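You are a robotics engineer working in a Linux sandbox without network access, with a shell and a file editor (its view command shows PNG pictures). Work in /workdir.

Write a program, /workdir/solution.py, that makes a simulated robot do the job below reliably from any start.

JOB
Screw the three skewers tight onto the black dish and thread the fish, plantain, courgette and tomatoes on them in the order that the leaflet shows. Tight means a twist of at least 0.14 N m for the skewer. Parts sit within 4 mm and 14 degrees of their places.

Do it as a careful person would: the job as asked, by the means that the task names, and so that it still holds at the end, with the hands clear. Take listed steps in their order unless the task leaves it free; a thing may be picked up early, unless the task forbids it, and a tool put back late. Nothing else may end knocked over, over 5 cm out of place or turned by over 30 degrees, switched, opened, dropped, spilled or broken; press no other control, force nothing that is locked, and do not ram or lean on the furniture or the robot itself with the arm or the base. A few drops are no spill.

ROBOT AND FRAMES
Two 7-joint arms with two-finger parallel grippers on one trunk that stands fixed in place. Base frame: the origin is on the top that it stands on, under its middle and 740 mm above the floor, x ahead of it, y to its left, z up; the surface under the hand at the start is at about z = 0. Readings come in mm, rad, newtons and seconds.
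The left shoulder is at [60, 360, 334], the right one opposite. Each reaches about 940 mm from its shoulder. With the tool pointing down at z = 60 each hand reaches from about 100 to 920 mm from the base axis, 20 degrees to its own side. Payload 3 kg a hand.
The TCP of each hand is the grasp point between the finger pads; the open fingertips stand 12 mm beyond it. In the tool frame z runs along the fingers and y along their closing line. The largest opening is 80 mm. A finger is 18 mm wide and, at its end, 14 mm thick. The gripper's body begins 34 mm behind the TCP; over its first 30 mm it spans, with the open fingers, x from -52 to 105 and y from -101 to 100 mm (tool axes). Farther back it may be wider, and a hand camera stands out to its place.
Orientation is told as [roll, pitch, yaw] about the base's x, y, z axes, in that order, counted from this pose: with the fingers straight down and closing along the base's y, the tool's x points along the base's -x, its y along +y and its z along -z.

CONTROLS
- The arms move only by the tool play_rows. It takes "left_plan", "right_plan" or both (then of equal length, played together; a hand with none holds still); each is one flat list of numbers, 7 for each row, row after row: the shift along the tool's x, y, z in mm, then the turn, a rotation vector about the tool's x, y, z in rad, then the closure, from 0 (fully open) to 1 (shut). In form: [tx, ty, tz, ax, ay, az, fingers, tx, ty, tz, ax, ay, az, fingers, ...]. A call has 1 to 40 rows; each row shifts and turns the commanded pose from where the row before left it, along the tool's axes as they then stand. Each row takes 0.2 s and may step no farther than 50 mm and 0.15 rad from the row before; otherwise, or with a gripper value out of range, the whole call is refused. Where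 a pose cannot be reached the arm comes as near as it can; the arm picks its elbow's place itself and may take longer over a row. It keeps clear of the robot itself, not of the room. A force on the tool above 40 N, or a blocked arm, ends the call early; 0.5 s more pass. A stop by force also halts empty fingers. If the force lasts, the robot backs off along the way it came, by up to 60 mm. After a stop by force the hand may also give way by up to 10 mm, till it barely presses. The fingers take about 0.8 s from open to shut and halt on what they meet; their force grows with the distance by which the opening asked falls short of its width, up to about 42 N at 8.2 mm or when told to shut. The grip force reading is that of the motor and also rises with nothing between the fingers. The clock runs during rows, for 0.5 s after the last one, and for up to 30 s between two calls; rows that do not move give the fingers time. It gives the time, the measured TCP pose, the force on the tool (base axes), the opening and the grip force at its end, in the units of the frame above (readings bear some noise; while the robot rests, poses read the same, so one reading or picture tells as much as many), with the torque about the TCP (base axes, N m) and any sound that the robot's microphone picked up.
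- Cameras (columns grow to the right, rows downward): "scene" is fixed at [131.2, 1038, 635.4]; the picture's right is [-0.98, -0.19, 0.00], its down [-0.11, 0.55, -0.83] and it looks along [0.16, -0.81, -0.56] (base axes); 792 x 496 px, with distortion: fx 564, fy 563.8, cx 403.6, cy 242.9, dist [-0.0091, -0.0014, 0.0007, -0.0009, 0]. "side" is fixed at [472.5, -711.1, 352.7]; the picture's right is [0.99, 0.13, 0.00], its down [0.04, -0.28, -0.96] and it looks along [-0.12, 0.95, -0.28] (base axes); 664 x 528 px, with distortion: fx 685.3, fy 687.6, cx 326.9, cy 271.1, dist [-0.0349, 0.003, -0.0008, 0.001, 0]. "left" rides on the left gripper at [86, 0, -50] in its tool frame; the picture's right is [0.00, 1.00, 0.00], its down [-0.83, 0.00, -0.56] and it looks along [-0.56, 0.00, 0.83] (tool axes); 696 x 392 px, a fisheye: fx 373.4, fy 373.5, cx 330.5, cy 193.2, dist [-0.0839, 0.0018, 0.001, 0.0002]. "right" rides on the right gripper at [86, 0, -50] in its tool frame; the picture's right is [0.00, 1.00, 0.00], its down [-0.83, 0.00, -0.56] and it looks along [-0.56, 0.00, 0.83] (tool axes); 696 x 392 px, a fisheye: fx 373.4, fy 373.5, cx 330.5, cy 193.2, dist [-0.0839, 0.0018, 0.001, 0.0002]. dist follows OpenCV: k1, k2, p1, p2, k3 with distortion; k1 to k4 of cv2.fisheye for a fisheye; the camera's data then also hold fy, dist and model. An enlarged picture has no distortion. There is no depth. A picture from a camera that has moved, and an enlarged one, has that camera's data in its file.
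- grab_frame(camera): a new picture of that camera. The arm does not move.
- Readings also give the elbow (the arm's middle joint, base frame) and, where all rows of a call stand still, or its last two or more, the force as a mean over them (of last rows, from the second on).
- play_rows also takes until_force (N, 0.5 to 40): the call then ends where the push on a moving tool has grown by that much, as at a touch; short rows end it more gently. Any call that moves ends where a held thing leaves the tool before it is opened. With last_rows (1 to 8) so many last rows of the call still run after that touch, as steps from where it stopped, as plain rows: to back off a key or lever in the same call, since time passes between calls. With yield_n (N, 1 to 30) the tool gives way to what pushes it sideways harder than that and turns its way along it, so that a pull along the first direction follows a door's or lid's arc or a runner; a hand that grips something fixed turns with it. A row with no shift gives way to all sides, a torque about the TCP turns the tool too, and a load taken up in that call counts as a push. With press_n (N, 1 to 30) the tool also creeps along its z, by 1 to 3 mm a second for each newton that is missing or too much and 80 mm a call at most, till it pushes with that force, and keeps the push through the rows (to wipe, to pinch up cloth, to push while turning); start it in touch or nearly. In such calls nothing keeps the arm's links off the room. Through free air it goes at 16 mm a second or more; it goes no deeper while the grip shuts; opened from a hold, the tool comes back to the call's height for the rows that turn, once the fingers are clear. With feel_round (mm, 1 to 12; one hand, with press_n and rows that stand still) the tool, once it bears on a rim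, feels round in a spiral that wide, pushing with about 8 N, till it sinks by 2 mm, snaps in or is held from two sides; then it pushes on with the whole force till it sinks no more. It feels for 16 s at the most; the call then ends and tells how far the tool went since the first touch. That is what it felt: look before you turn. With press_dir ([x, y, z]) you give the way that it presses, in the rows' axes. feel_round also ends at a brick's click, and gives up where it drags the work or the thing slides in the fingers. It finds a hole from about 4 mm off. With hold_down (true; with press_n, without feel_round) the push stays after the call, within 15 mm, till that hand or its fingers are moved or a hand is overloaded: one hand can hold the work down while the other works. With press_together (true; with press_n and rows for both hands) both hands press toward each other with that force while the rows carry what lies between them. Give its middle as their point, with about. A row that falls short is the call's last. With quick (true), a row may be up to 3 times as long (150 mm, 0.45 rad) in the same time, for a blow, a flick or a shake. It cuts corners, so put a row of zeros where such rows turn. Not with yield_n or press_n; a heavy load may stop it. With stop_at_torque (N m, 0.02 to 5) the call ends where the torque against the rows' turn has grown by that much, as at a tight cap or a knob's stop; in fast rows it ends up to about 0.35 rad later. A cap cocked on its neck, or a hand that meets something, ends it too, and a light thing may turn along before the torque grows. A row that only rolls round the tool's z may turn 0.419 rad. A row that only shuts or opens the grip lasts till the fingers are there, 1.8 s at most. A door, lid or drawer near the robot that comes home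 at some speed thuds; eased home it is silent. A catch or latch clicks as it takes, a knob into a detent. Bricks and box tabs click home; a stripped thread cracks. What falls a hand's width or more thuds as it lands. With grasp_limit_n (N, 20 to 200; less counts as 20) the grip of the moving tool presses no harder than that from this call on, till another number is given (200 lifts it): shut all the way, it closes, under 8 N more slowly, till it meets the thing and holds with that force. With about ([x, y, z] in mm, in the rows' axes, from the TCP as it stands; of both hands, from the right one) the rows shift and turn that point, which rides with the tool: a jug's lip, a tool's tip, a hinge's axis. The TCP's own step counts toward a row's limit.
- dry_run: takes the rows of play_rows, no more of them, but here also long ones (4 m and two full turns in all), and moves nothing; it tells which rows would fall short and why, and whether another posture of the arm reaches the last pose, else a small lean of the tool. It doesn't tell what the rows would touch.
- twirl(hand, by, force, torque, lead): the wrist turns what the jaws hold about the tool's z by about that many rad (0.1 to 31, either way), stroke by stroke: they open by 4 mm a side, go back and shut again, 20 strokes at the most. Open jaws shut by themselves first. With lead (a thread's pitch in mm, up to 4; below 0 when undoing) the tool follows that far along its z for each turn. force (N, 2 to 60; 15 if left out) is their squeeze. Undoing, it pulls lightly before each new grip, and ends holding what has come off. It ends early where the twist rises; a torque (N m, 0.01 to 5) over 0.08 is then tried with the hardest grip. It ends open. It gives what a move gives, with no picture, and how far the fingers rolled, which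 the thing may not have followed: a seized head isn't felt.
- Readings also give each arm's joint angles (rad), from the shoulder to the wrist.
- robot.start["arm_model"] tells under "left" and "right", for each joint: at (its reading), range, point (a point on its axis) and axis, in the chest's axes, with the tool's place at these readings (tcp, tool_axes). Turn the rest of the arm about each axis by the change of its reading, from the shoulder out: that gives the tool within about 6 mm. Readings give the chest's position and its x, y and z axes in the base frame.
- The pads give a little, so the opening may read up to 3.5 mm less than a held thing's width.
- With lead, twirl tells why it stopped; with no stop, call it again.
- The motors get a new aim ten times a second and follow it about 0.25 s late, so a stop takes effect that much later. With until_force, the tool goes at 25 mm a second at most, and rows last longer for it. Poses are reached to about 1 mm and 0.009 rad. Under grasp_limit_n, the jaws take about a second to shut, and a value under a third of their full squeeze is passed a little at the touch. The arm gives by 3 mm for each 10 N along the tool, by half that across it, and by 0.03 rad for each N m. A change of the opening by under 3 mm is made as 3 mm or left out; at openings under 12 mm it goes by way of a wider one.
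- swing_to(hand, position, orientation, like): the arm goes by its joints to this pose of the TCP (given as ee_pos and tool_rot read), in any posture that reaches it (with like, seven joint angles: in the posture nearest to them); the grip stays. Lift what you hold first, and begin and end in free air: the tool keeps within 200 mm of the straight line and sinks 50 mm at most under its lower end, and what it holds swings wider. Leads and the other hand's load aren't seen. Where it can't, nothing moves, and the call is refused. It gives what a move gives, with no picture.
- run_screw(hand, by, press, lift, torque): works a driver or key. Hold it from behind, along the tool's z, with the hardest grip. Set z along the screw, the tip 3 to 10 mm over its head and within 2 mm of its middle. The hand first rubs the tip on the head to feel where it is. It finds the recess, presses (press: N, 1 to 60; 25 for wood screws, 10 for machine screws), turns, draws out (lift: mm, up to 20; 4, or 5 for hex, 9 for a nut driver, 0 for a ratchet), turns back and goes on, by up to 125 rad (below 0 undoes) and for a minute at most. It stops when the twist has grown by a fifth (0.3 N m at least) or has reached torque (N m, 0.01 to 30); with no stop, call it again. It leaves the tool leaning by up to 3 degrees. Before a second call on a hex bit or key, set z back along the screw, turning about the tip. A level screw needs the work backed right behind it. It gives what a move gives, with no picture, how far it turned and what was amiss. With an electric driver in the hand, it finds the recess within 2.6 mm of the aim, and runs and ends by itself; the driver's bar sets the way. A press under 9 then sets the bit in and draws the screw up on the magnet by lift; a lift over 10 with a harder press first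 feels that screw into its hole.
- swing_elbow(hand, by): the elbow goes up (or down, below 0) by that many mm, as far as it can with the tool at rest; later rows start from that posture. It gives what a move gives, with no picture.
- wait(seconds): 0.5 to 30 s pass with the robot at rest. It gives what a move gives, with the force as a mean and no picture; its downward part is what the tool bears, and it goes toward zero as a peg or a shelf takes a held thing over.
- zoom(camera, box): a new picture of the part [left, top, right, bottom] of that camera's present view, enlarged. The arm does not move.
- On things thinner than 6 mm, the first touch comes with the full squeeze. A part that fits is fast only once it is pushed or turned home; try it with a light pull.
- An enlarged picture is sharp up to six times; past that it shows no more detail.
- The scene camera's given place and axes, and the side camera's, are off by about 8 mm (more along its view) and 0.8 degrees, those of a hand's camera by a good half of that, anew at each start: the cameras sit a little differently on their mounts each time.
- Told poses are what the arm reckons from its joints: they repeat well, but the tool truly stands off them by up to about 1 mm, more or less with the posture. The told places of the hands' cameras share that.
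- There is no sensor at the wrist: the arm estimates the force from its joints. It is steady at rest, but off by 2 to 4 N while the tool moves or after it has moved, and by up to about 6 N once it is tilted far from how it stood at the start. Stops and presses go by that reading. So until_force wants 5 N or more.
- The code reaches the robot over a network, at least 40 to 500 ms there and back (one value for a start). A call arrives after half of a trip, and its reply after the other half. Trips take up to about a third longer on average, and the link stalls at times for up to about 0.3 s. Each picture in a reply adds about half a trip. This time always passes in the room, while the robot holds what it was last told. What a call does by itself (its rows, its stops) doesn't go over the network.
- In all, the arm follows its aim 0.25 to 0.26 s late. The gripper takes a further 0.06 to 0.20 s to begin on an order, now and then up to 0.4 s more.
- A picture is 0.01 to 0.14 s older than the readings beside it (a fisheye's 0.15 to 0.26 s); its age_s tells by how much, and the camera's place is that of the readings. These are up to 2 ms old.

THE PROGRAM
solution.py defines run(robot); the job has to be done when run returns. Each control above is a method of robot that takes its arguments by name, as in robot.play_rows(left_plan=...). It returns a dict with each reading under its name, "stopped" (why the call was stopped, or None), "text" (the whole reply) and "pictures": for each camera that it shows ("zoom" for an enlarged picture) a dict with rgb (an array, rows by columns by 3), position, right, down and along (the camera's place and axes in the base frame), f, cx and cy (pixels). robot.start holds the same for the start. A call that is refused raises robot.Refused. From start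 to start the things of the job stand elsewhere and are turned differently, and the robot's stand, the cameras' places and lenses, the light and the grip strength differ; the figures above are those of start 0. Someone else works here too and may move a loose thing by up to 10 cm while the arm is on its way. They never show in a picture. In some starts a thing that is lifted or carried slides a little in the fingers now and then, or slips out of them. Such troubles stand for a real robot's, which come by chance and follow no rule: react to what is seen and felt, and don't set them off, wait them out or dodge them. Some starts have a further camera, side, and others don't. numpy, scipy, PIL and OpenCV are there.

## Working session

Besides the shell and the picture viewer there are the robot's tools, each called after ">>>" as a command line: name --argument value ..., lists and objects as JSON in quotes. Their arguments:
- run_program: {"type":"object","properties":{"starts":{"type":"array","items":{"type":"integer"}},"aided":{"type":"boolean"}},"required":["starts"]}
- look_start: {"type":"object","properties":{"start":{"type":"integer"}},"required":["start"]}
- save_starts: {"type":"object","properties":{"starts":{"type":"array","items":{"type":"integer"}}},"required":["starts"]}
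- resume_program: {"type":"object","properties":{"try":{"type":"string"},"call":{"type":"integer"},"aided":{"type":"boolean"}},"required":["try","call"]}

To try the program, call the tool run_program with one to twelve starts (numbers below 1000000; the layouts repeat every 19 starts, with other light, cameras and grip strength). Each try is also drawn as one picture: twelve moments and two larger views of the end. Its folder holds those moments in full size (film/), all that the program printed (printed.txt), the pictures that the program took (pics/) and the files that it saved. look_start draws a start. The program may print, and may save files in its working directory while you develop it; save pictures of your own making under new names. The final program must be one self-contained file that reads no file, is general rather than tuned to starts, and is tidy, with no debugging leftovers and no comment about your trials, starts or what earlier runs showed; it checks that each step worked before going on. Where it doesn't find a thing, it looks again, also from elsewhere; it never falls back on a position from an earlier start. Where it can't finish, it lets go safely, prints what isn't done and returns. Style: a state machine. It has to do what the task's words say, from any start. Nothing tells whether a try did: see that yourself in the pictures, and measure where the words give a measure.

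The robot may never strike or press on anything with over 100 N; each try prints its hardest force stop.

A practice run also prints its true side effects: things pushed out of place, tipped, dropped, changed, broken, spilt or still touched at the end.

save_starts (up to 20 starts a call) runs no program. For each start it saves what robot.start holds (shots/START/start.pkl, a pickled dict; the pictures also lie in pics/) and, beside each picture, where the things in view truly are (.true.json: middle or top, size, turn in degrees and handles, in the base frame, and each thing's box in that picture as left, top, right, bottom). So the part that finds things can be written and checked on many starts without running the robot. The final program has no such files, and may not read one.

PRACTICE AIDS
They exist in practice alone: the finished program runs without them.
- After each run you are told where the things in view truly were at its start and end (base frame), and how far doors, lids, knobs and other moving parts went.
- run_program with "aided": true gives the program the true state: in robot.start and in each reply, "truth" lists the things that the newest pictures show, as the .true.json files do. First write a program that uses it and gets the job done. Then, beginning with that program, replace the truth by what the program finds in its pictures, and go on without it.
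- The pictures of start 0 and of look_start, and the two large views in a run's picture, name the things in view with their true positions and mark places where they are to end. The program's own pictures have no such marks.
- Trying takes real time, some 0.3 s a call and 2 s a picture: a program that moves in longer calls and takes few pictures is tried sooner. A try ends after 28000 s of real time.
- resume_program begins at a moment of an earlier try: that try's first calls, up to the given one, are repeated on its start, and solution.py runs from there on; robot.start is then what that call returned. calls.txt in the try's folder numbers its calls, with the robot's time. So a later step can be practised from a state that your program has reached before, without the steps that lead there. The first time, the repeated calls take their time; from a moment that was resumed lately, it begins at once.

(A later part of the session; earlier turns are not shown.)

>>> run_program --starts '[177,178,179,180,181,182]'

```text
start 177: the program ran to its end; ended at 1428 s after 865 calls; force stops 0; side effects: none; picture: runs/082_start177/film.png
truly, at the start (base frame, mm): skewer dish middle [278.0, -83.0, 15.0], turned 177.0 degrees; plantain slice middle [417.0, 225.0, 23.0], turned -132.0 degrees; fish chunk middle [468.0, 39.0, 25.0], turned -69.0 degrees; courgette slice middle [519.0, -301.0, 9.0], turned 133.0 degrees; cherry tomato middle [233.0, -215.0, 14.0], turned 10.0 degrees; courgette slice middle [440.0, -214.0, 9.0], turned 68.0 degrees; cherry tomato middle [386.0, -516.0, 14.0], turned 58.0 degrees; plantain slice middle [527.0, -83.0, 11.0], turned 78.0 degrees; fish chunk middle [197.0, 50.0, 13.0], turned 9.0 degrees; fish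 chunk middle [188.0, 225.0, 13.0], turned -12.0 degrees; courgette slice middle [218.0, -485.0, 15.0], turned 12.0 degrees; cherry tomato middle [381.0, -370.0, 26.0], turned 104.0 degrees; plantain slice middle [203.0, 157.0, 11.0], turned 32.0 degrees; skewer middle [280.0, -445.0, 85.0], turned -90.0 degrees; skewer middle [355.0, -445.0, 85.0], turned -90.0 degrees; skewer middle [430.0, -445.0, 85.0], turned -90.0 degrees
truly, at the end (base frame, mm): skewer dish middle [279.0, -86.0, 15.0], turned 177.0 degrees; plantain slice middle [216.0, -83.0, 117.0], turned 106.0 degrees; fish chunk middle [217.0, -82.0, 49.0], turned 174.0 degrees; courgette slice middle [216.0, -82.0, 70.0], turned 172.0 degrees; cherry tomato middle [367.0, -90.0, 113.0], turned 94.0 degrees; courgette slice middle [291.0, -85.0, 45.0], turned 83.0 degrees; cherry tomato middle [291.0, -87.0, 67.0], turned 167.0 degrees; plantain slice middle [366.0, -90.0, 47.0], turned 178.0 degrees; fish chunk middle [365.0, -90.0, 70.0], turned 169.0 degrees; fish chunk middle [290.0, -86.0, 115.0], turned 168.0 degrees; courgette slice middle [366.0, -90.0, 91.0], turned -45.0 degrees; cherry tomato middle [216.0, -83.0, 92.0], turned 168.0 degrees; plantain slice middle [291.0, -87.0, 92.0], turned 33.0 degrees; skewer middle [216.0, -82.0, 91.0], turned 16.0 degrees; skewer middle [366.0, -90.0, 91.0], turned -28.0 degrees; skewer middle [291.0, -86.0, 91.0], turned -14.0 degrees
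inspect: the fish is not on its post

start 178: the program ran to its end; ended at 2042 s after 1175 calls; force stops 0; side effects: none; picture: runs/082_start178/film.png
truly, at the start (base frame, mm): skewer dish middle [314.0, -216.0, 15.0], turned -87.0 degrees; plantain slice middle [185.0, -299.0, 11.0], turned 158.0 degrees; fish chunk middle [437.0, -156.0, 13.0], turned -111.0 degrees; courgette slice middle [526.0, -420.0, 9.0], turned -44.0 degrees; cherry tomato middle [513.0, -560.0, 14.0], turned 45.0 degrees; courgette slice middle [491.0, -331.0, 9.0], turned -87.0 degrees; cherry tomato middle [185.0, -528.0, 14.0], turned -178.0 degrees; plantain slice middle [452.0, -236.0, 11.0], turned 176.0 degrees; fish chunk middle [153.0, -55.0, 18.0], turned -108.0 degrees; fish chunk middle [155.0, 75.0, 25.0], turned -68.0 degrees; courgette slice middle [289.0, -608.0, 9.0], turned -128.0 degrees; cherry tomato middle [511.0, -172.0, 14.0], turned -128.0 degrees; plantain slice middle [454.0, 202.0, 11.0], turned 126.0 degrees; skewer middle [280.0, -545.0, 85.0], turned -90.0 degrees; skewer middle [355.0, -545.0, 85.0], turned -90.0 degrees; skewer middle [430.0, -545.0, 85.0], turned -90.0 degrees
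truly, at the end (base frame, mm): skewer dish middle [316.0, -216.0, 15.0], turned -88.0 degrees; plantain slice middle [318.0, -280.0, 117.0], turned -157.0 degrees; fish chunk middle [318.0, -278.0, 49.0], turned -95.0 degrees; courgette slice middle [318.0, -280.0, 70.0], turned 166.0 degrees; cherry tomato middle [318.0, -278.0, 92.0], turned -171.0 degrees; courgette slice middle [316.0, -204.0, 45.0], turned -62.0 degrees; cherry tomato middle [344.0, -212.0, 21.0], turned 144.0 degrees; plantain slice middle [316.0, -204.0, 92.0], turned 153.0 degrees; fish chunk middle [316.0, -204.0, 115.0], turned -90.0 degrees; fish chunk middle [313.0, -130.0, 70.0], turned -93.0 degrees; courgette slice middle [313.0, -129.0, 91.0], turned 5.0 degrees; cherry tomato middle [316.0, -205.0, 67.0], turned -87.0 degrees; plantain slice middle [314.0, -130.0, 47.0], turned 52.0 degrees; skewer middle [318.0, -279.0, 91.0], turned 7.0 degrees; skewer middle [313.0, -129.0, 91.0], turned -8.0 degrees; skewer middle [316.0, -204.0, 91.0], turned -26.0 degrees
carry: the fish has slipped out of the fingers
inspect: the fish is not on its post
align: the tomato has slipped out of the fingers
inspect: the tomato is not on its post
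locate: the tomato is not where it was
carry: the tomato has slipped out of the fingers
inspect: the tomato is not on its post
make_room: there is no way to the tomato
make_room: there is no way to the tomato
make_room: there is no way to the tomato
make_room: there is no way to the tomato
make_room: there is no way to the tomato
make_room: there is no way to the tomato
make_room: there is no way to the tomato
make_room: there is no way to the tomato
make_room: there is no way to the tomato
make_room: there is no way to the tomato
make_room: there is no way to the tomato
make_room: there is no way to the tomato
make_room: there is no way to the tomato
make_room: there is no way to the tomato
make_room: there is no way to the tomato
make_room: there is no way to the tomato
Not done: skewer 1 lacks tomato.

start 179: the program ran to its end; ended at 1505 s after 907 calls; force stops 0; side effects: none; picture: runs/082_start179/film.png
truly, at the start (base frame, mm): skewer dish middle [362.0, -108.0, 15.0], turned -84.0 degrees; plantain slice middle [197.0, 13.0, 11.0], turned 159.0 degrees; fish chunk middle [166.0, 286.0, 13.0], turned -40.0 degrees; courgette slice middle [418.0, -515.0, 9.0], turned 65.0 degrees; cherry tomato middle [311.0, -368.0, 26.0], turned -125.0 degrees; courgette slice middle [193.0, -447.0, 9.0], turned 138.0 degrees; cherry tomato middle [503.0, -448.0, 14.0], turned 64.0 degrees; plantain slice middle [389.0, 141.0, 23.0], turned -166.0 degrees; fish chunk middle [274.0, 126.0, 25.0], turned 3.0 degrees; fish chunk middle [402.0, 296.0, 25.0], turned -39.0 degrees; courgette slice middle [479.0, -207.0, 9.0], turned 174.0 degrees; cherry tomato middle [182.0, -353.0, 14.0], turned -61.0 degrees; plantain slice middle [181.0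, 164.0, 11.0], turned 131.0 degrees; skewer middle [280.0, -445.0, 85.0], turned -90.0 degrees; skewer middle [355.0, -445.0, 85.0], turned -90.0 degrees; skewer middle [430.0, -445.0, 85.0], turned -90.0 degrees
truly, at the end (base frame, mm): skewer dish middle [363.0, -108.0, 15.0], turned -85.0 degrees; plantain slice middle [362.0, -96.0, 92.0], turned -158.0 degrees; fish chunk middle [361.0, -96.0, 115.0], turned -84.0 degrees; courgette slice middle [369.0, -171.0, 70.0], turned 177.0 degrees; cherry tomato middle [369.0, -172.0, 92.0], turned -137.0 degrees; courgette slice middle [354.0, -22.0, 91.0], turned -33.0 degrees; cherry tomato middle [362.0, -96.0, 67.0], turned 103.0 degrees; plantain slice middle [355.0, -22.0, 47.0], turned -157.0 degrees; fish chunk middle [369.0, -170.0, 49.0], turned -91.0 degrees; fish chunk middle [354.0, -22.0, 70.0], turned -85.0 degrees; courgette slice middle [362.0, -97.0, 45.0], turned 98.0 degrees; cherry tomato middle [354.0, -22.0, 113.0], turned -107.0 degrees; plantain slice middle [369.0, -171.0, 117.0], turned 60.0 degrees; skewer middle [369.0, -171.0, 91.0], turned -86.0 degrees; skewer middle [355.0, -22.0, 91.0], turned -26.0 degrees; skewer middle [362.0, -96.0, 91.0], turned -41.0 degrees
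carry: the fish has slipped out of the fingers
inspect: the fish is not on its post

start 180: the program ran to its end; ended at 1302 s after 804 calls; force stops 0; side effects: none; picture: runs/082_start180/film.png
truly, at the start (base frame, mm): skewer dish middle [306.0, 3.0, 15.0], turned -83.0 degrees; plantain slice middle [266.0, 293.0, 23.0], turned 100.0 degrees; fish chunk middle [257.0, 420.0, 19.0], turned -37.0 degrees; courgette slice middle [183.0, -84.0, 9.0], turned -11.0 degrees; cherry tomato middle [443.0, 1.0, 14.0], turned -127.0 degrees; courgette slice middle [507.0, -379.0, 9.0], turned -89.0 degrees; cherry tomato middle [294.0, -276.0, 26.0], turned 167.0 degrees; plantain slice middle [431.0, 443.0, 18.0], turned -26.0 degrees; fish chunk middle [440.0, 267.0, 25.0], turned 147.0 degrees; fish chunk middle [432.0, 193.0, 13.0], turned 49.0 degrees; courgette slice middle [224.0, -263.0, 9.0], turned 76.0 degrees; cherry tomato middle [322.0, -429.0, 14.0], turned 82.0 degrees; plantain slice middle [202.0, 229.0, 11.0], turned 23.0 degrees; skewer middle [295.0, -326.0, 85.0], turned -90.0 degrees; skewer middle [370.0, -326.0, 85.0], turned -90.0 degrees; skewer middle [445.0, -326.0, 85.0], turned -90.0 degrees
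truly, at the end (base frame, mm): skewer dish middle [306.0, 3.0, 15.0], turned -84.0 degrees; plantain slice middle [312.0, -59.0, 117.0], turned 132.0 degrees; fish chunk middle [305.0, 15.0, 115.0], turned -85.0 degrees; courgette slice middle [305.0, 15.0, 45.0], turned 8.0 degrees; cherry tomato middle [305.0, 15.0, 67.0], turned -119.0 degrees; courgette slice middle [297.0, 89.0, 91.0], turned -9.0 degrees; cherry tomato middle [296.0, 89.0, 113.0], turned -171.0 degrees; plantain slice middle [298.0, 90.0, 47.0], turned 67.0 degrees; fish chunk middle [297.0, 89.0, 70.0], turned -91.0 degrees; fish chunk middle [312.0, -59.0, 49.0], turned -87.0 degrees; courgette slice middle [312.0, -60.0, 70.0], turned -180.0 degrees; cherry tomato middle [312.0, -59.0, 92.0], turned 98.0 degrees; plantain slice middle [305.0, 15.0, 92.0], turned 133.0 degrees; skewer middle [312.0, -59.0, 91.0], turned -113.0 degrees; skewer middle [297.0, 90.0, 91.0], turned 79.0 degrees; skewer middle [305.0, 15.0, 91.0], turned -28.0 degrees

start 181: the program ran to its end; ended at 1442 s after 800 calls; force stops 0; side effects: none; picture: runs/082_start181/film.png
truly, at the start (base frame, mm): skewer dish middle [395.0, -107.0, 15.0], turned -5.0 degrees; plantain slice middle [433.0, 270.0, 11.0], turned -128.0 degrees; fish chunk middle [267.0, 65.0, 25.0], turned 20.0 degrees; courgette slice middle [384.0, -233.0, 9.0], turned -13.0 degrees; cherry tomato middle [180.0, -404.0, 14.0], turned -114.0 degrees; courgette slice middle [469.0, -494.0, 9.0], turned 125.0 degrees; cherry tomato middle [503.0, -328.0, 14.0], turned 168.0 degrees; plantain slice middle [254.0, 312.0, 11.0], turned -109.0 degrees; fish chunk middle [433.0, 179.0, 25.0], turned -146.0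 degrees; fish chunk middle [343.0, 120.0, 25.0], turned 11.0 degrees; courgette slice middle [525.0, -266.0, 9.0], turned -112.0 degrees; cherry tomato middle [367.0, -535.0, 14.0], turned -133.0 degrees; plantain slice middle [193.0, 238.0, 11.0], turned -166.0 degrees; skewer middle [241.0, -455.0, 85.0], turned -90.0 degrees; skewer middle [316.0, -456.0, 85.0], turned -90.0 degrees; skewer middle [391.0, -456.0, 85.0], turned -90.0 degrees
truly, at the end (base frame, mm): skewer dish middle [398.0, -106.0, 15.0], turned -7.0 degrees; plantain slice middle [386.0, -105.0, 92.0], turned -77.0 degrees; fish chunk middle [310.0, -96.0, 70.0], turned -4.0 degrees; courgette slice middle [386.0, -105.0, 45.0], turned -25.0 degrees; cherry tomato middle [311.0, -96.0, 113.0], turned -59.0 degrees; courgette slice middle [460.0, -113.0, 70.0], turned 179.0 degrees; cherry tomato middle [460.0, -113.0, 92.0], turned -159.0 degrees; plantain slice middle [460.0, -114.0, 117.0], turned -80.0 degrees; fish chunk middle [386.0, -106.0, 115.0], turned -9.0 degrees; fish chunk middle [459.0, -114.0, 49.0], turned -7.0 degrees; courgette slice middle [311.0, -95.0, 91.0], turned -89.0 degrees; cherry tomato middle [387.0, -105.0, 67.0], turned -37.0 degrees; plantain slice middle [312.0, -97.0, 47.0], turned 66.0 degrees; skewer middle [460.0, -114.0, 91.0], turned -126.0 degrees; skewer middle [311.0, -96.0, 91.0], turned -40.0 degrees; skewer middle [386.0, -105.0, 91.0], turned -21.0 degrees

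start 182: the program ran to its end; ended at 1293 s after 811 calls; force stops 0; side effects: none; picture: runs/082_start182/film.png
truly, at the start (base frame, mm): skewer dish middle [327.0, -14.0, 15.0], turned -85.0 degrees; plantain slice middle [192.0, -64.0, 11.0], turned 29.0 degrees; fish chunk middle [335.0, 257.0, 25.0], turned -30.0 degrees; courgette slice middle [327.0, -242.0, 21.0], turned 84.0 degrees; cherry tomato middle [193.0, -163.0, 14.0], turned 0.0 degrees; courgette slice middle [186.0, -252.0, 9.0], turned -61.0 degrees; cherry tomato middle [521.0, -238.0, 14.0], turned -39.0 degrees; plantain slice middle [187.0, 33.0, 11.0], turned -147.0 degrees; fish chunk middle [218.0, 382.0, 13.0], turned 29.0 degrees; fish chunk middle [342.0, 394.0, 13.0], turned 5.0 degrees; courgette slice middle [210.0, -403.0, 9.0], turned -2.0 degrees; cherry tomato middle [489.0, -102.0, 14.0], turned 118.0 degrees; plantain slice middle [491.0, 162.0, 17.0], turned 53.0 degrees; skewer middle [269.0, -351.0, 85.0], turned -86.0 degrees; skewer middle [344.0, -346.0, 85.0], turned -86.0 degrees; skewer middle [419.0, -341.0, 85.0], turned -86.0 degrees
truly, at the end (base frame, mm): skewer dish middle [327.0, -11.0, 15.0], turned -86.0 degrees; plantain slice middle [332.0, -73.0, 117.0], turned 59.0 degrees; fish chunk middle [333.0, -73.0, 49.0], turned -98.0 degrees; courgette slice middle [326.0, 2.0, 45.0], turned 149.0 degrees; cherry tomato middle [327.0, 2.0, 67.0], turned 13.0 degrees; courgette slice middle [331.0, -74.0, 70.0], turned -97.0 degrees; cherry tomato middle [322.0, 76.0, 113.0], turned 7.0 degrees; plantain slice middle [321.0, 76.0, 47.0], turned -152.0 degrees; fish chunk middle [326.0, 2.0, 115.0], turned -88.0 degrees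; fish chunk middle [321.0, 76.0, 70.0], turned -84.0 degrees; courgette slice middle [321.0, 77.0, 91.0], turned 174.0 degrees; cherry tomato middle [332.0, -74.0, 92.0], turned 102.0 degrees; plantain slice middle [326.0, 2.0, 92.0], turned -157.0 degrees; skewer middle [332.0, -73.0, 91.0], turned -96.0 degrees; skewer middle [321.0, 76.0, 91.0], turned 84.0 degrees; skewer middle [327.0, 1.0, 91.0], turned -23.0 degrees
```

```bash
cd /workdir; cat tmp/dm.py; cat tmp/up.py; tail -5 runs/082_start178/calls.txt | cut -c1-150; ls runs/082_start178/film; for r in 070_start156 074_start175; do grep "make_room: there" -B8 runs/$r/log.txt | grep "fit\|== " | head -4 | cut -c1-170; done
```

```text
from ld import *
import time
j=state('070_start154',0,'start') if 0 else state('070_start154',int(sorted(glob.glob('/workdir/runs/070_start154/st_*_choose.pkl'))[12].split('st_')[-1][:4]),'choose')
sc=j.scene; sc.loose=[]; print(sc.dish.numbers)
for p in sc.posts: p.has_skewer=p.screwed=p.tight=True; p.threaded=int(sys.argv[2])
k=KN[sys.argv[1]]; j.post=sc.posts[1]
for y in (0,8,16,24,31):
    row=''
    for x in (0,12,24,36,48,60,72,84,96):
        th=Thing(k,sc.dish.place([x,y,6+k.height/2]),sc.dish.axes)
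        if min(np.hypot(x-s,y) for s in(0,73.5))<12.5+k.body[:,1].max()-1: row+=' #'; continue
        j.thing=th; sc.loose=[th]; O=sc.obstacles(th)
        a=any(any(usable(grasps(arm,th),O)) for arm in j.arms); b=a or any(any(usable(fingertip_grasps(arm,th),O)) for arm in j.arms)
        row+=' G' if a else ' f' if b else ' .'
    print(k.name,sys.argv[2],'y=%2d'%y,row,flush=True)
def upgrade(j):
    import numpy as np
    from scipy import ndimage
    sc=j.scene
    if not hasattr(sc,'unconfirmed'):
        sc.unconfirmed=[]; sc.table=ndimage.binary_erosion(sc.table&~sc.leaflet,iterations=4,border_value=1)
    return j
_old=upgrade
def upgrade(j):
    _old(j)
    for t in j.scene.loose+[j.thing]*bool(j.thing): t.__dict__.setdefault('missed',[])
    for p in j.scene.posts: p.__dict__.setdefault('failures',0)
    j.__dict__.setdefault('lifted',False)
    return j
_old2=upgrade
def upgrade(j):
    _old2(j)
    import sys, numpy as np; j.scene.__dict__.setdefault('pegs',[])
    G=type(j).__init__.__globals__
    for a in j.arms: a.parking=[(np.multiply(p,[1,a.outward,1]),G['hand_axes'](a.outward*1.3,0.2)) for p in G['PARKING_PLACES']]
    for a,o in (j.arms,j.arms[::-1]): a.bounds=G['robot_bounds'](o)
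    return j
_old3=upgrade
def upgrade(j):
    _old3(j)
    for p in j.scene.posts: p.__dict__.setdefault('crooked',[])
    return j
_old4=upgrade
def upgrade(j):
    _old4(j); j.__dict__.setdefault('grasp',None)
    return j
_old5=upgrade
def upgrade(j):
    _old5(j)
    import numpy as np
    G=type(j).__init__.__globals__; sc=j.scene
    if not hasattr(j,'barred'):
        j.goal,j.barred=np.zeros(3),[]
        sc.furniture=np.r_[sc.furniture,G['balls']([728+1e6,0,0],1e6)]
    return j
1171 2028.2 s wait
1172 2028.5 s grab_frame
1173 2028.9 s zoom
1174 2038.8 s swing_to
1175 2041.6 s swing_to
00_0s.png
01_48s.png
02_85s.png
03_136s.png
04_227s.png
05_476s.png
06_695s.png
07_951s.png
08_1177s.png
09_1452s.png
10_1698s.png
11_2042s.png
== #1086 t=1706 cpu=70 choose left 
== #1087 t=1712 cpu=70 locate right ('courgette', array([133.,  81.,  17.]), 0)
   fit 2 [139.6  77.1  28.7] tilt 55 yaw -142 q 0.79 || err [0.6 0.1 1.7] tilt 124 yaw 141.0
== #1095 t=1726 cpu=71 pick right ('courgette', array([140.,  77.,  29.]), 0)
```

View /workdir/runs/082_start178/film.png

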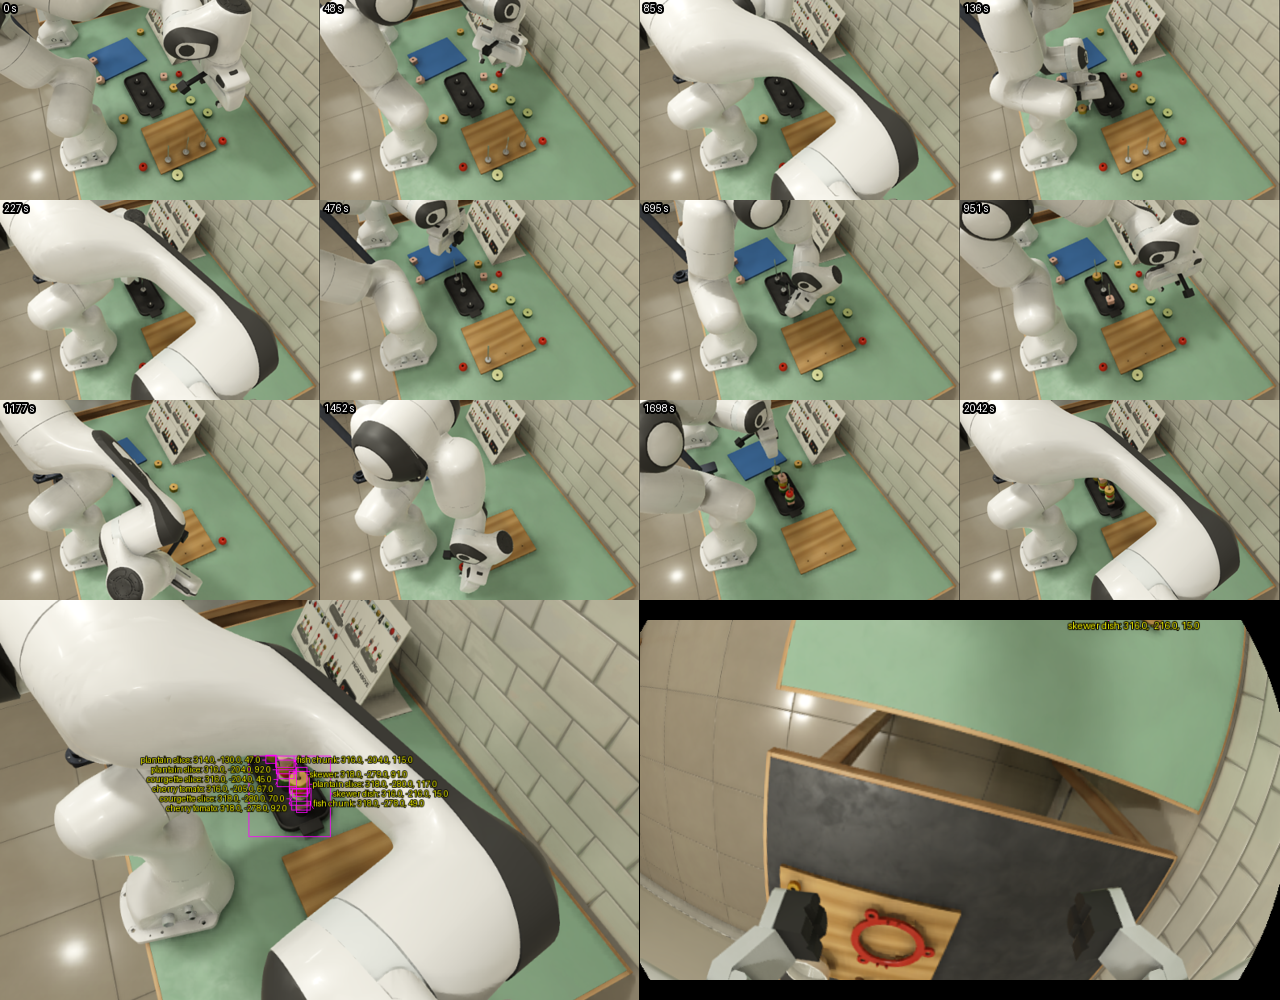

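```bash
cd /workdir && ls && wc -l src/* && cat src/g_plan.py
```

```text
__pycache__
build.py
lib0.py
log.txt
pics
runs
shots
solution.py
src
start0
tmp
      5 src/00_head.txt
      0 src/__pycache__
     88 src/a_base.py
     42 src/c_colour.py
    113 src/c_view.py
    257 src/d_things.py
    130 src/dev.py
    185 src/e_arm.py
    400 src/f_scene.py
    307 src/g_plan.py
    714 src/h_job.py
   2241 totalwc: src/__pycache__: Is a directory
```

```bash
cd /workdir && cat src/00_head.txt src/a_base.py src/g_plan.py
```

```text
"""Screws three skewers onto the black dish and threads the food on them as the leaflet shows.

Lengths are in mm, angles in rad, places in the robot's base frame. Things are found by their
colours in the hand cameras' pictures, and measured by fitting their shapes to their outlines.
"""
import copy
import itertools
import re

import cv2
import numpy as np
from scipy import ndimage
from scipy.spatial import distance
from scipy.spatial.transform import Rotation

UP = np.array([0.0, 0.0, 1.0])
AROUND = np.linspace(0, 2 * np.pi, 40, endpoint=False)
TOOL_DOWN = np.diag([-1.0, 1.0, -1.0])
ELBOW_UP = (0, 1, 3, 4, 5, 6)  # the joints that move; the third stays at 0
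DRAWN_IN = (-0.87, 0, 2.56, 0, 1.45)  # joints 2 to 6 with the hand high and near the shoulder


def turn(axis, angle):
    """Rotation matrix about a unit axis, or about 'x', 'y' or 'z'."""
    x, y, z = np.eye(3)["xyz".index(axis)] if isinstance(axis, str) else axis
    k = np.array([[0, -z, y], [z, 0, -x], [-y, x, 0]])
    return np.eye(3) + np.sin(angle) * k + (1 - np.cos(angle)) * k @ k


def rotvec(R):
    return cv2.Rodrigues(np.ascontiguousarray(R))[0].ravel()


def from_rotvec(v):
    return cv2.Rodrigues(np.array(v, float))[0]


def unit(v):
    return np.asarray(v, float) / np.linalg.norm(v)


def hand_axes(yaw, lean=0.0, roll=0.0):
    """Tool axes with the fingers down; a lean above 0 raises the camera's side."""
    return turn("z", yaw) @ turn("x", roll) @ turn("y", lean) @ TOOL_DOWN


class Kinematics:
    """One arm's joints, from the model that the robot tells."""

    def __init__(self, model, chest):
        self.at = np.array(model["at"])
        self.low, self.high = np.array(model["range"]).T
        self.points = np.array(model["point"]) + chest
        self.axes = np.array([unit(a) for a in model["axis"]])
        self.tcp = np.array(model["tcp"]) + chest
        self.tool = Rotation.from_matrix(np.array(model["tool_axes"]).T).as_matrix()
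        self.shoulder = self.points[0]

    def forward(self, q):
        """The tool's place and axes, and each joint's point and axis."""
        R, t = np.eye(3), np.zeros(3)
        points, axes = np.empty((7, 3)), np.empty((7, 3))
        for i in range(7):
            points[i], axes[i] = R @ self.points[i] + t, R @ self.axes[i]
            R = R @ from_rotvec(self.axes[i] * (q[i] - self.at[i]))
            t = points[i] - R @ self.points[i]
        return R @ self.tcp + t, R @ self.tool, points, axes

    def solve(self, p, R, seed, free=range(7), margin=0.05):
        """The joint angles that reach the pose with the least motion from the seed, or None."""
        q, free = np.array(seed, float), list(free)
        for _ in range(30):
            here, axes_now, points, axes = self.forward(q)
            error = np.r_[(p - here) / 300, rotvec(R @ axes_now.T)]
            if np.abs(error).max() < 2e-3:
                return q
            J = np.c_[np.cross(axes, here - points) / 300, axes].T[:, free]
            step = J.T @ np.linalg.solve(J @ J.T + 1e-3 * np.eye(6), error)
            q[free] += step * min(1, 0.5 / np.abs(step).max())
            q = np.clip(q, self.low + margin, self.high - margin)
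        return None

    def posture(self, p, R):
        """The elbow-up joint angles for a pose, or None."""
        wrist = p - 210 * R[:, 2] - self.shoulder
        if not 170 < np.linalg.norm(wrist) < 790:
            return None
        seed = np.array([np.arctan2(wrist[1], wrist[0]) * self.axes[0, 2], 0.2, 0, 2.0, 0, 1.0, 0])
        left_over = rotvec(self.forward(seed)[1].T @ R)
        seed[6] = left_over[2] * np.sign(self.axes[6] @ self.tool[:, 2])
        middle = (self.low[6] + self.high[6]) / 2
        seed[6] = (seed[6] - middle + np.pi) % (2 * np.pi) - np.pi + middle
        return self.solve(p, R, seed, free=ELBOW_UP, margin=0.12)
from f_scene import *

CRUISE = 235.0
CRUISE_GAP = 15.0
STROKE = 3 * np.pi / TEETH  # a tooth and a half: a nut that follows the fingers looks most unlike before
LEANS = np.radians([0, 15, 30, 45, 55, -15, -30, -45, -60, -75, 65, 75, 87])
LYING_LEANS = np.radians([45, 60, 75, 87, 110, 130, -50, -70, -87, -110, -130])
YAWS = np.arange(24) * np.pi / 12
SWING_GAP = 20.0
HAND_BALLS = np.r_[
    balls([(0, y, 4) for y in (-40, 40)], 16),
    balls([(0, y, -43) for y in (-9, 9)], 41),
    balls([(0, y, -57) for y in np.linspace(-75, 75, 5)], 26),
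    balls((68, 0, -71), 27),
    balls([(0, 0, z) for z in np.linspace(-130, -210, 4)], 44),
]


def robot_bounds(parked):
    """The room round the trunk and a parked arm that the robot keeps the other arm out of, as balls."""
    _, _, points, axes = parked.joints.forward(parked.joints.posture(*parked.parking[0]))
    shoulder = points[0]
    return np.r_[
        balls([(60, side * 360, 101) for side in (1, -1)], 114),
        column(-28, 0, 150, 52),
        balls([(-25, 0, z) for z in range(180, 800, 30)], 18),
        balls(np.linspace(shoulder - 154 * UP, shoulder, 5), 68),
        balls(np.linspace(shoulder, points[2], 10), 80),
        balls(np.linspace(shoulder - 79 * axes[1], shoulder + 79 * axes[1], 5), 80),
    ]


def apart(some, others):
    """The least distance between two sets of balls."""
    return (distance.cdist(some[:, :3], others[:, :3]) - some[:, 3:] - others[:, 3]).min()


def hand_balls(p, R):
    return np.c_[HAND_BALLS[:, :3] @ R.T + p, HAND_BALLS[:, 3]]


def body_gap(arm, posture):
    """How far the hand, the wrist and the forearm keep from those bounds, and the hand from its own shoulder."""
    p, R, points, _ = arm.joints.forward(posture)
    hand = hand_balls(p, R)
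    links = np.r_[balls(np.linspace(points[6], points[5], 3), 45), balls(np.linspace(points[5], points[3], 8), 76)]
    shoulder = balls(np.linspace(points[0] - 154 * UP, points[0] - 14 * UP, 5), 83)
    return min(apart(np.r_[hand, links], arm.bounds), apart(hand, shoulder))


def clearance(obstacles, p, R, boxes):
    """How far the boxes of a hand at this pose keep from the obstacles, up to 25 mm."""
    local = (obstacles[:, :3] - p) @ R
    slack = obstacles[:, 3:] + 25
    near = ((local > boxes[:, 0].min(axis=0) - slack) & (local < boxes[:, 1].max(axis=0) + slack)).all(axis=1)
    outside = np.maximum(np.maximum(boxes[:, 0] - local[near, None], local[near, None] - boxes[:, 1]), 0)
    return (np.linalg.norm(outside, axis=2) - obstacles[near, 3:]).min(initial=25)


def lowest(p, R, boxes):
    return (corners(boxes) @ R[2]).min() + p[2]


def gap(obstacles, p, R, boxes):
    """The clearance with the table counted in, whose height is known best."""
    return min(clearance(obstacles, p, R, boxes), 2 * lowest(p, R, boxes))


def arm_gap(arm, obstacles, posture):
    """How far the forearm and the wrist keep from the obstacles."""
    _, _, points, axes = arm.joints.forward(posture)
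    elbow, wrist = points[3], points[5]
    housing = wrist - 78 * arm.outward * axes[5]  # the forearm holds the wrist from one side
    links = np.r_[balls(np.linspace(elbow, wrist, 4)[1:], 75), balls(np.linspace(elbow, housing, 6)[2:], 62)]
    others = obstacles[len(ROBOT_COLUMNS) :]
    return apart(links, others) if len(others) else np.inf


def around(obstacles, point, radius):
    """The robot's columns and the other obstacles near a point of the table."""
    near = np.linalg.norm(obstacles[:, :2] - point[:2], axis=1) - obstacles[:, 3] < radius
    near[: len(ROBOT_COLUMNS)] = True
    return obstacles[near]


def cruise(held):
    """The height at which a hand, with what it holds, passes over the skewers."""
    return CRUISE + 95 * (held is not None and held.kind is SKEWER)


class Descent:
    """A hand's way down: from the top straight down to where it is ready, and on to its end."""

    def __init__(self, arm, p, R, opening, back=45 * UP, held=None, drawback=0.0, stroke=0.0, margin=2.5):
        self.arm, self.p, self.R, self.opening = arm, p, R, opening
        self.held, self.drawback, self.margin = held, drawback, margin
        self.turned = turn("z", -stroke) @ R
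        self.ready = p + back
        self.top = np.r_[self.ready[:2], cruise(held)]

    def possible(self, obstacles):
        """Whether the whole way is within reach and free."""
        joints, boxes = self.arm.joints, hand_boxes(self.opening)
        posture = joints.posture(self.top, self.R)
        if posture is None or body_gap(self.arm, posture) < SWING_GAP + 3:
            return False
        for p, R in [(p, self.R) for p in (*np.linspace(self.top, self.ready, 3), self.p)] + [(self.p, self.turned)]:
            posture = joints.solve(p, R, posture)
            if posture is None or arm_gap(self.arm, obstacles, posture) < 5 or body_gap(self.arm, posture) < -6:
                return False
        way = np.r_[np.linspace(self.p, self.ready, 6), np.linspace(self.ready, self.top, 12)[1:]]
        gaps = [gap(obstacles, p, self.R, boxes) for p in way]
        return min(*gaps, gap(obstacles, self.p, self.turned, boxes)) >= self.margin and gaps[-1] > CRUISE_GAP

    def cost(self, obstacles):
        """Low for an upright hand with room round it, a relaxed wrist and a middling reach."""
        boxes = hand_boxes(self.opening)
        from_robot = apart(hand_balls(self.p, self.R), self.arm.bounds)
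        room = gap(obstacles, self.p, self.R, boxes) if from_robot > -6 else 0
        if room < self.margin:
            return np.inf
        high = obstacles[:, 2] + obstacles[:, 3] > lowest(self.p, self.R, boxes)
        beside = clearance(obstacles[high], self.p, self.R, boxes)
        out = self.p - 210 * self.R[:, 2] - self.arm.joints.shoulder
        twist = np.arccos(np.clip(-unit(out[:2]) @ unit(self.R[:2, 0] + 1e-6), -1, 1))
        lean = np.arccos(np.clip(-self.R[2, 2], -1, 1))
        cramped = 0.2 * max(0, 12 - beside) + 0.1 * max(0, 5 - room, 15 - from_robot) + max(0, 1 - from_robot)
        return cramped + 1.5 * lean + 0.1 * twist + abs(np.linalg.norm(out) - 450) / 400 + self.drawback


def usable(descents, obstacles):
    """Those of the descents that are possible, the best first."""
    descents = list(descents)
    if descents:
        obstacles = around(obstacles, descents[0].p, 400)
        nearby = around(obstacles, descents[0].p, 230)
        costs = [descent.cost(nearby) for descent in descents]
        yield from (descents[i] for i in np.argsort(costs) if costs[i] < np.inf and descents[i].possible(obstacles))


def free(arm, obstacles, posture, boxes):
    p, R = arm.joints.forward(posture)[:2]
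    clear_of_robot = body_gap(arm, posture) >= min(SWING_GAP, body_gap(arm, arm.read("joint angles")) - 1)
    return clear_of_robot and gap(obstacles, p, R, boxes) > CRUISE_GAP - 3 and arm_gap(arm, obstacles, posture) > 0


def routes(arm, obstacles, goal, boxes):
    """The postures on each free way to the goal: straight there, or drawn in so as not to sweep wide."""
    start = arm.read("joint angles")
    drawn_in = [np.r_[a, DRAWN_IN, b] for a, b in np.linspace(start, goal, 3)[:, [0, 6]]]
    for stops in ([goal], [drawn_in[1], goal], [drawn_in[0], goal], [drawn_in[2], goal], [*drawn_in[::2], goal]):
        way = np.vstack([np.linspace(a, b, 9)[1:] for a, b in zip([start, *stops], stops)])[::-1]
        if all(free(arm, obstacles, q, boxes) for q in way):
            yield stops


def viewpoint(target, R, shift=0.0):
    """The TCP's place from which the camera looks at the target, or by the shift beside it."""
    sight = R @ CAMERA_SIGHT
    p = target - R @ CAMERA + shift * R[:, 1]
    return p + sight * (CRUISE - p[2]) / sight[2]


def look_poses(arm, obstacles, target, earlier, wish=None):
    """Poses for a look at the target, from the best down; each differs from the earlier sights."""
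    here, options = arm.aim, []
    for yaw, lean in itertools.product(YAWS[::2], np.radians([34, 17, 0, 50, 62])):
        R = hand_axes(yaw, lean)
        p, sight = viewpoint(target, R), R @ CAMERA_SIGHT
        novelty = min([np.arccos(min(1, sight @ other)) for other in earlier], default=1)
        offsets = obstacles[:, :3] - target
        in_line = (offsets @ -sight > 40) & (np.linalg.norm(np.cross(offsets, sight), axis=1) < obstacles[:, 3] + 22)
        cost = np.linalg.norm(p - here[0]) / 400 + np.linalg.norm(rotvec(here[1].T @ R)) / 3
        cost += 2 * in_line.any() + 5 * max(0, 0.55 - novelty) + (0 if earlier else 8 * (1 + sight[2]))
        cost += 0 if wish is None else 4 * (sight @ wish)
        options += [(cost, p, R)] * int(novelty > 0.2)
    for _, p, R in sorted(options, key=lambda option: option[0]):
        yield p, R


def taking(arm, thing, axes, p, R, **options):
    """The descent that takes a thing, and the thing as the tool's frame will have it."""
    held = Thing(thing.kind, (thing.centre - p) @ R, R.T @ axes)
    descent = Descent(arm, p, R, held.opening(), held=held, **options)
    descent.drawback += 2 * sum(abs(line @ R[:, 1]) > 0.98 for line in thing.missed)
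    return descent


def grasps(arm, thing):
    """Ways to take a skewer by its rod, or a piece of food across its hole or else by its ends."""
    kind = thing.kind
    if kind is SKEWER and thing.lies():
        for spin, lean in itertools.product(YAWS, LYING_LEANS):
            R = thing.axes @ hand_axes(spin, lean)
            for far, lift in itertools.product((16, 26, 36, 48, 60, 80), (3, 5.5, 8)) if R[2, 2] < -0.6 else []:
                p = thing.centre + far * thing.axes[:, 2] - lift * R[:, 2]
                yield taking(arm, thing, thing.axes, p, R, back=-45 * R[:, 2], drawback=lift / 5 + abs(far - 36) / 60)
        return
    if kind is SKEWER:
        p = thing.centre + GRIP_HEIGHT * thing.axes[:, 2]
        for spin, lean in itertools.product(YAWS, LEANS[:5]):
            yield taking(arm, thing, thing.axes, p, thing.axes @ hand_axes(spin, lean), back=45 * thing.axes[:, 2])
        return
    hands = [(hand_axes(spin, lean), kind is FISH and i % 6 > 0) for i, spin in enumerate(YAWS) for lean in LEANS]
    hands += [(turn("x", np.pi / 2) @ hand_axes(0, lean), True) for lean in YAWS]
    for axes, (hand, awkward) in itertools.product((thing.axes, thing.axes @ turn("y", np.pi)), hands):
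        R = axes @ hand
        if axes[2, 2] > -0.5 and R[2, 2] < -0.55 and R[2, 0] > -0.3 and abs(R[2, 1]) < 0.62:
            up = unit(UP - R[2, 1] * R[:, 1])
            best, highest = (0, 8) if kind is TOMATO else (6, (kind.body @ axes.T @ up).max() + 3)
            for lift in np.arange(best / 2, highest, 2 if kind is TOMATO else 3):
                drawback = lift / 30 + max(0, lift - best - 3) / 4 + awkward
                yield taking(arm, thing, axes, thing.centre + lift * up, R, back=-45 * R[:, 2], drawback=drawback)


def fingertip_grasps(arm, thing):
    """Ways to take a piece of food with the fingers' very ends, where there is no room for more."""
    kind = thing.kind
    axes = thing.axes if thing.axes[2, 2] > -0.5 else thing.axes @ turn("y", np.pi)
    level = axes if axes[2, 2] > 0.9 else turn("z", np.arctan2(*axes[1::-1, 2]))
    places = [(0, 0, 6), (-5, 0, 6), (0, 0, 9.5), (-5, 0, 9.5), (-9, 0, 9.5)][: {SKEWER: 0, TOMATO: 4}.get(kind)]
    for spin, lean, roll in itertools.product(YAWS, np.radians([0, 20, 40, 45, 48, 51, 55]), np.radians([0, 10, -10])):
        R = level @ hand_axes(spin, lean, roll)
        for place in places:
            drawback = np.linalg.norm(place) / 10 + 4 * abs(roll) + 2 * (kind is FISH) * abs(np.sin(2 * spin))
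            yield taking(arm, thing, axes, thing.centre - R @ place, R, back=-45 * R[:, 2], drawback=drawback, margin=1)


def carrying(arm, held, centre, axes, **options):
    """The descent that brings what the hand holds to this pose."""
    R = axes @ held.axes.T
    return Descent(arm, centre - R @ held.centre, R, held.opening(), held=held, **options)


def deliveries(arm, held, dish, post):
    """The descents that bring what the hand holds onto a stud or a skewer, turned as the leaflet shows."""
    kind = held.kind
    square = abs(held.axes[1, 2]) < 0.1 and (kind is not FISH or abs(held.axes[1]).max() > 0.99)
    secure = kind is not TOMATO or held.centre[2] < 7
    if not (square and secure and -0.3 < np.arctan2(held.axes[0, 2], -held.axes[2, 2]) < 1.05):
        return []
    spins = {FISH: [0], PLANTAIN: np.arange(5) * 0.4 * np.pi}.get(kind, YAWS)
    poses = [dish.axes @ turn("z", spin) for spin in spins]
    if kind is SKEWER:
        return [carrying(arm, held, dish.stud(post.index, NUT_TOP), axes, back=22 * UP) for axes in poses]
    depth = 29 - held.centre @ held.axes[:, 2]
    back = (depth + kind.height / 2 + 12) * UP
    return [carrying(arm, held, dish.stud(post.index, TIP - depth), axes, back=back) for axes in poses]


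def free_spots(scene, obstacles):
    """Places on the bare table with room for a hand, the roomiest and most central first, off hemmed-in things."""
    taken = ~scene.bare
    for i, j in np.round((obstacles[:, :2] - FLOOR[0, 0]) / CELL).astype(int):
        if 0 <= i < taken.shape[0] and 0 <= j < taken.shape[1]:
            taken[i, j] = True
    room = ndimage.distance_transform_edt(~taken) * CELL
    worth = np.minimum(room, 70) - np.linalg.norm((FLOOR - [380, 0]) * [1.5, 1], axis=2) / 12
    worth[room < 36] = -np.inf
    hemmed_in = [thing.centre for thing in scene.loose if thing.failures >= 3]
    for point in hemmed_in + [scene.dish.stud(post.index, 0) for post in scene.posts]:
        worth -= 50 * (np.linalg.norm(FLOOR - point[:2], axis=2) < 150)
    spots = []
    while len(spots) < 8 and np.isfinite(worth.max()):
        spots.append(FLOOR[np.unravel_index(worth.argmax(), worth.shape)])
        worth[np.linalg.norm(FLOOR - spots[-1], axis=2) < 90] = -np.inf
    return spots


def upright(held):
    """The poses in which a held thing stands, or will fall upright, each with its drawback."""
    tilts = {SKEWER: [0], TOMATO: [0, 0.2, -0.2, 0.4, -0.4]}.get(held.kind, [0, 0.25, -0.25, 0.5, -0.5])
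    return [(held.axes.T @ turn("y", t) @ held.axes, 3 * abs(t)) for t in tilts if abs(held.axes[1, 2]) < 0.2]


def set_downs(arm, held, spot, poses):
    """The descents that put the held thing on a spot, in one of these poses but turned any way round."""
    for yaw, (pose, drawback), spare in itertools.product(YAWS[::2], poses, (0.5, 3.5)):
        axes = turn("z", yaw) @ pose
        centre = np.r_[spot, Thing(held.kind, 0 * UP, axes).depth() + spare]
        yield carrying(arm, held, centre, axes, drawback=drawback + spare)


def rod_grasps(arm, dish, post):
    """Ways to take a skewer on its stud with the hand upright, so that the wrist can spin it."""
    return [Descent(arm, dish.stud(post.index, NUT_TOP + GRIP_HEIGHT + 3), hand_axes(yaw), 40) for yaw in YAWS]


def nut_grasps(arm, dish, post):
    """Ways to grip a nut and turn it, with the hand leaning so that the rod passes beside the camera."""
    for yaw, roll in itertools.product(dish.numbers[2] + YAWS, np.radians([7, -7])):
        R = hand_axes(yaw, np.radians(40), roll)
        yield Descent(arm, dish.stud(post.index, NUT_TOP + 0.5), R, 40, 25 * UP, stroke=STROKE)


def top_piece_grasps(arm, dish, post):
    """Ways to grip the piece that was threaded last and turn it straight, at once or a part of the way."""
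    kind, centre = post.recipe[post.threaded], dish.stud(post.index, post.level(post.threaded + 1) - 6)
    hands = np.radians([(40, 8), (40, -8), (50, 0), (60, 0), (75, 0)])
    strokes = {np.clip(post.askew, -most, most) for most in (0.8, 0.25)}
    for spin, (lean, roll), stroke, short in itertools.product(np.arange(48) * np.pi / 24, hands, strokes, (0, 7)):
        R = hand_axes(dish.numbers[2] + spin, lean, roll)
        held = Thing(kind, short * UP, R.T @ turn("z", post.askew) @ dish.axes)
        on_corners = (kind is FISH) * abs(np.sin(2 * (spin - post.askew)))
        drawback = 3 * abs(post.askew - stroke) + 3 * abs(roll) + 2 * on_corners + short / 10
        back = 25 * UP if roll else -45 * R[:, 2]
        yield Descent(arm, centre - short * R[:, 2], R, held.breadth() + 9, back, held, drawback, stroke, margin=1)
```

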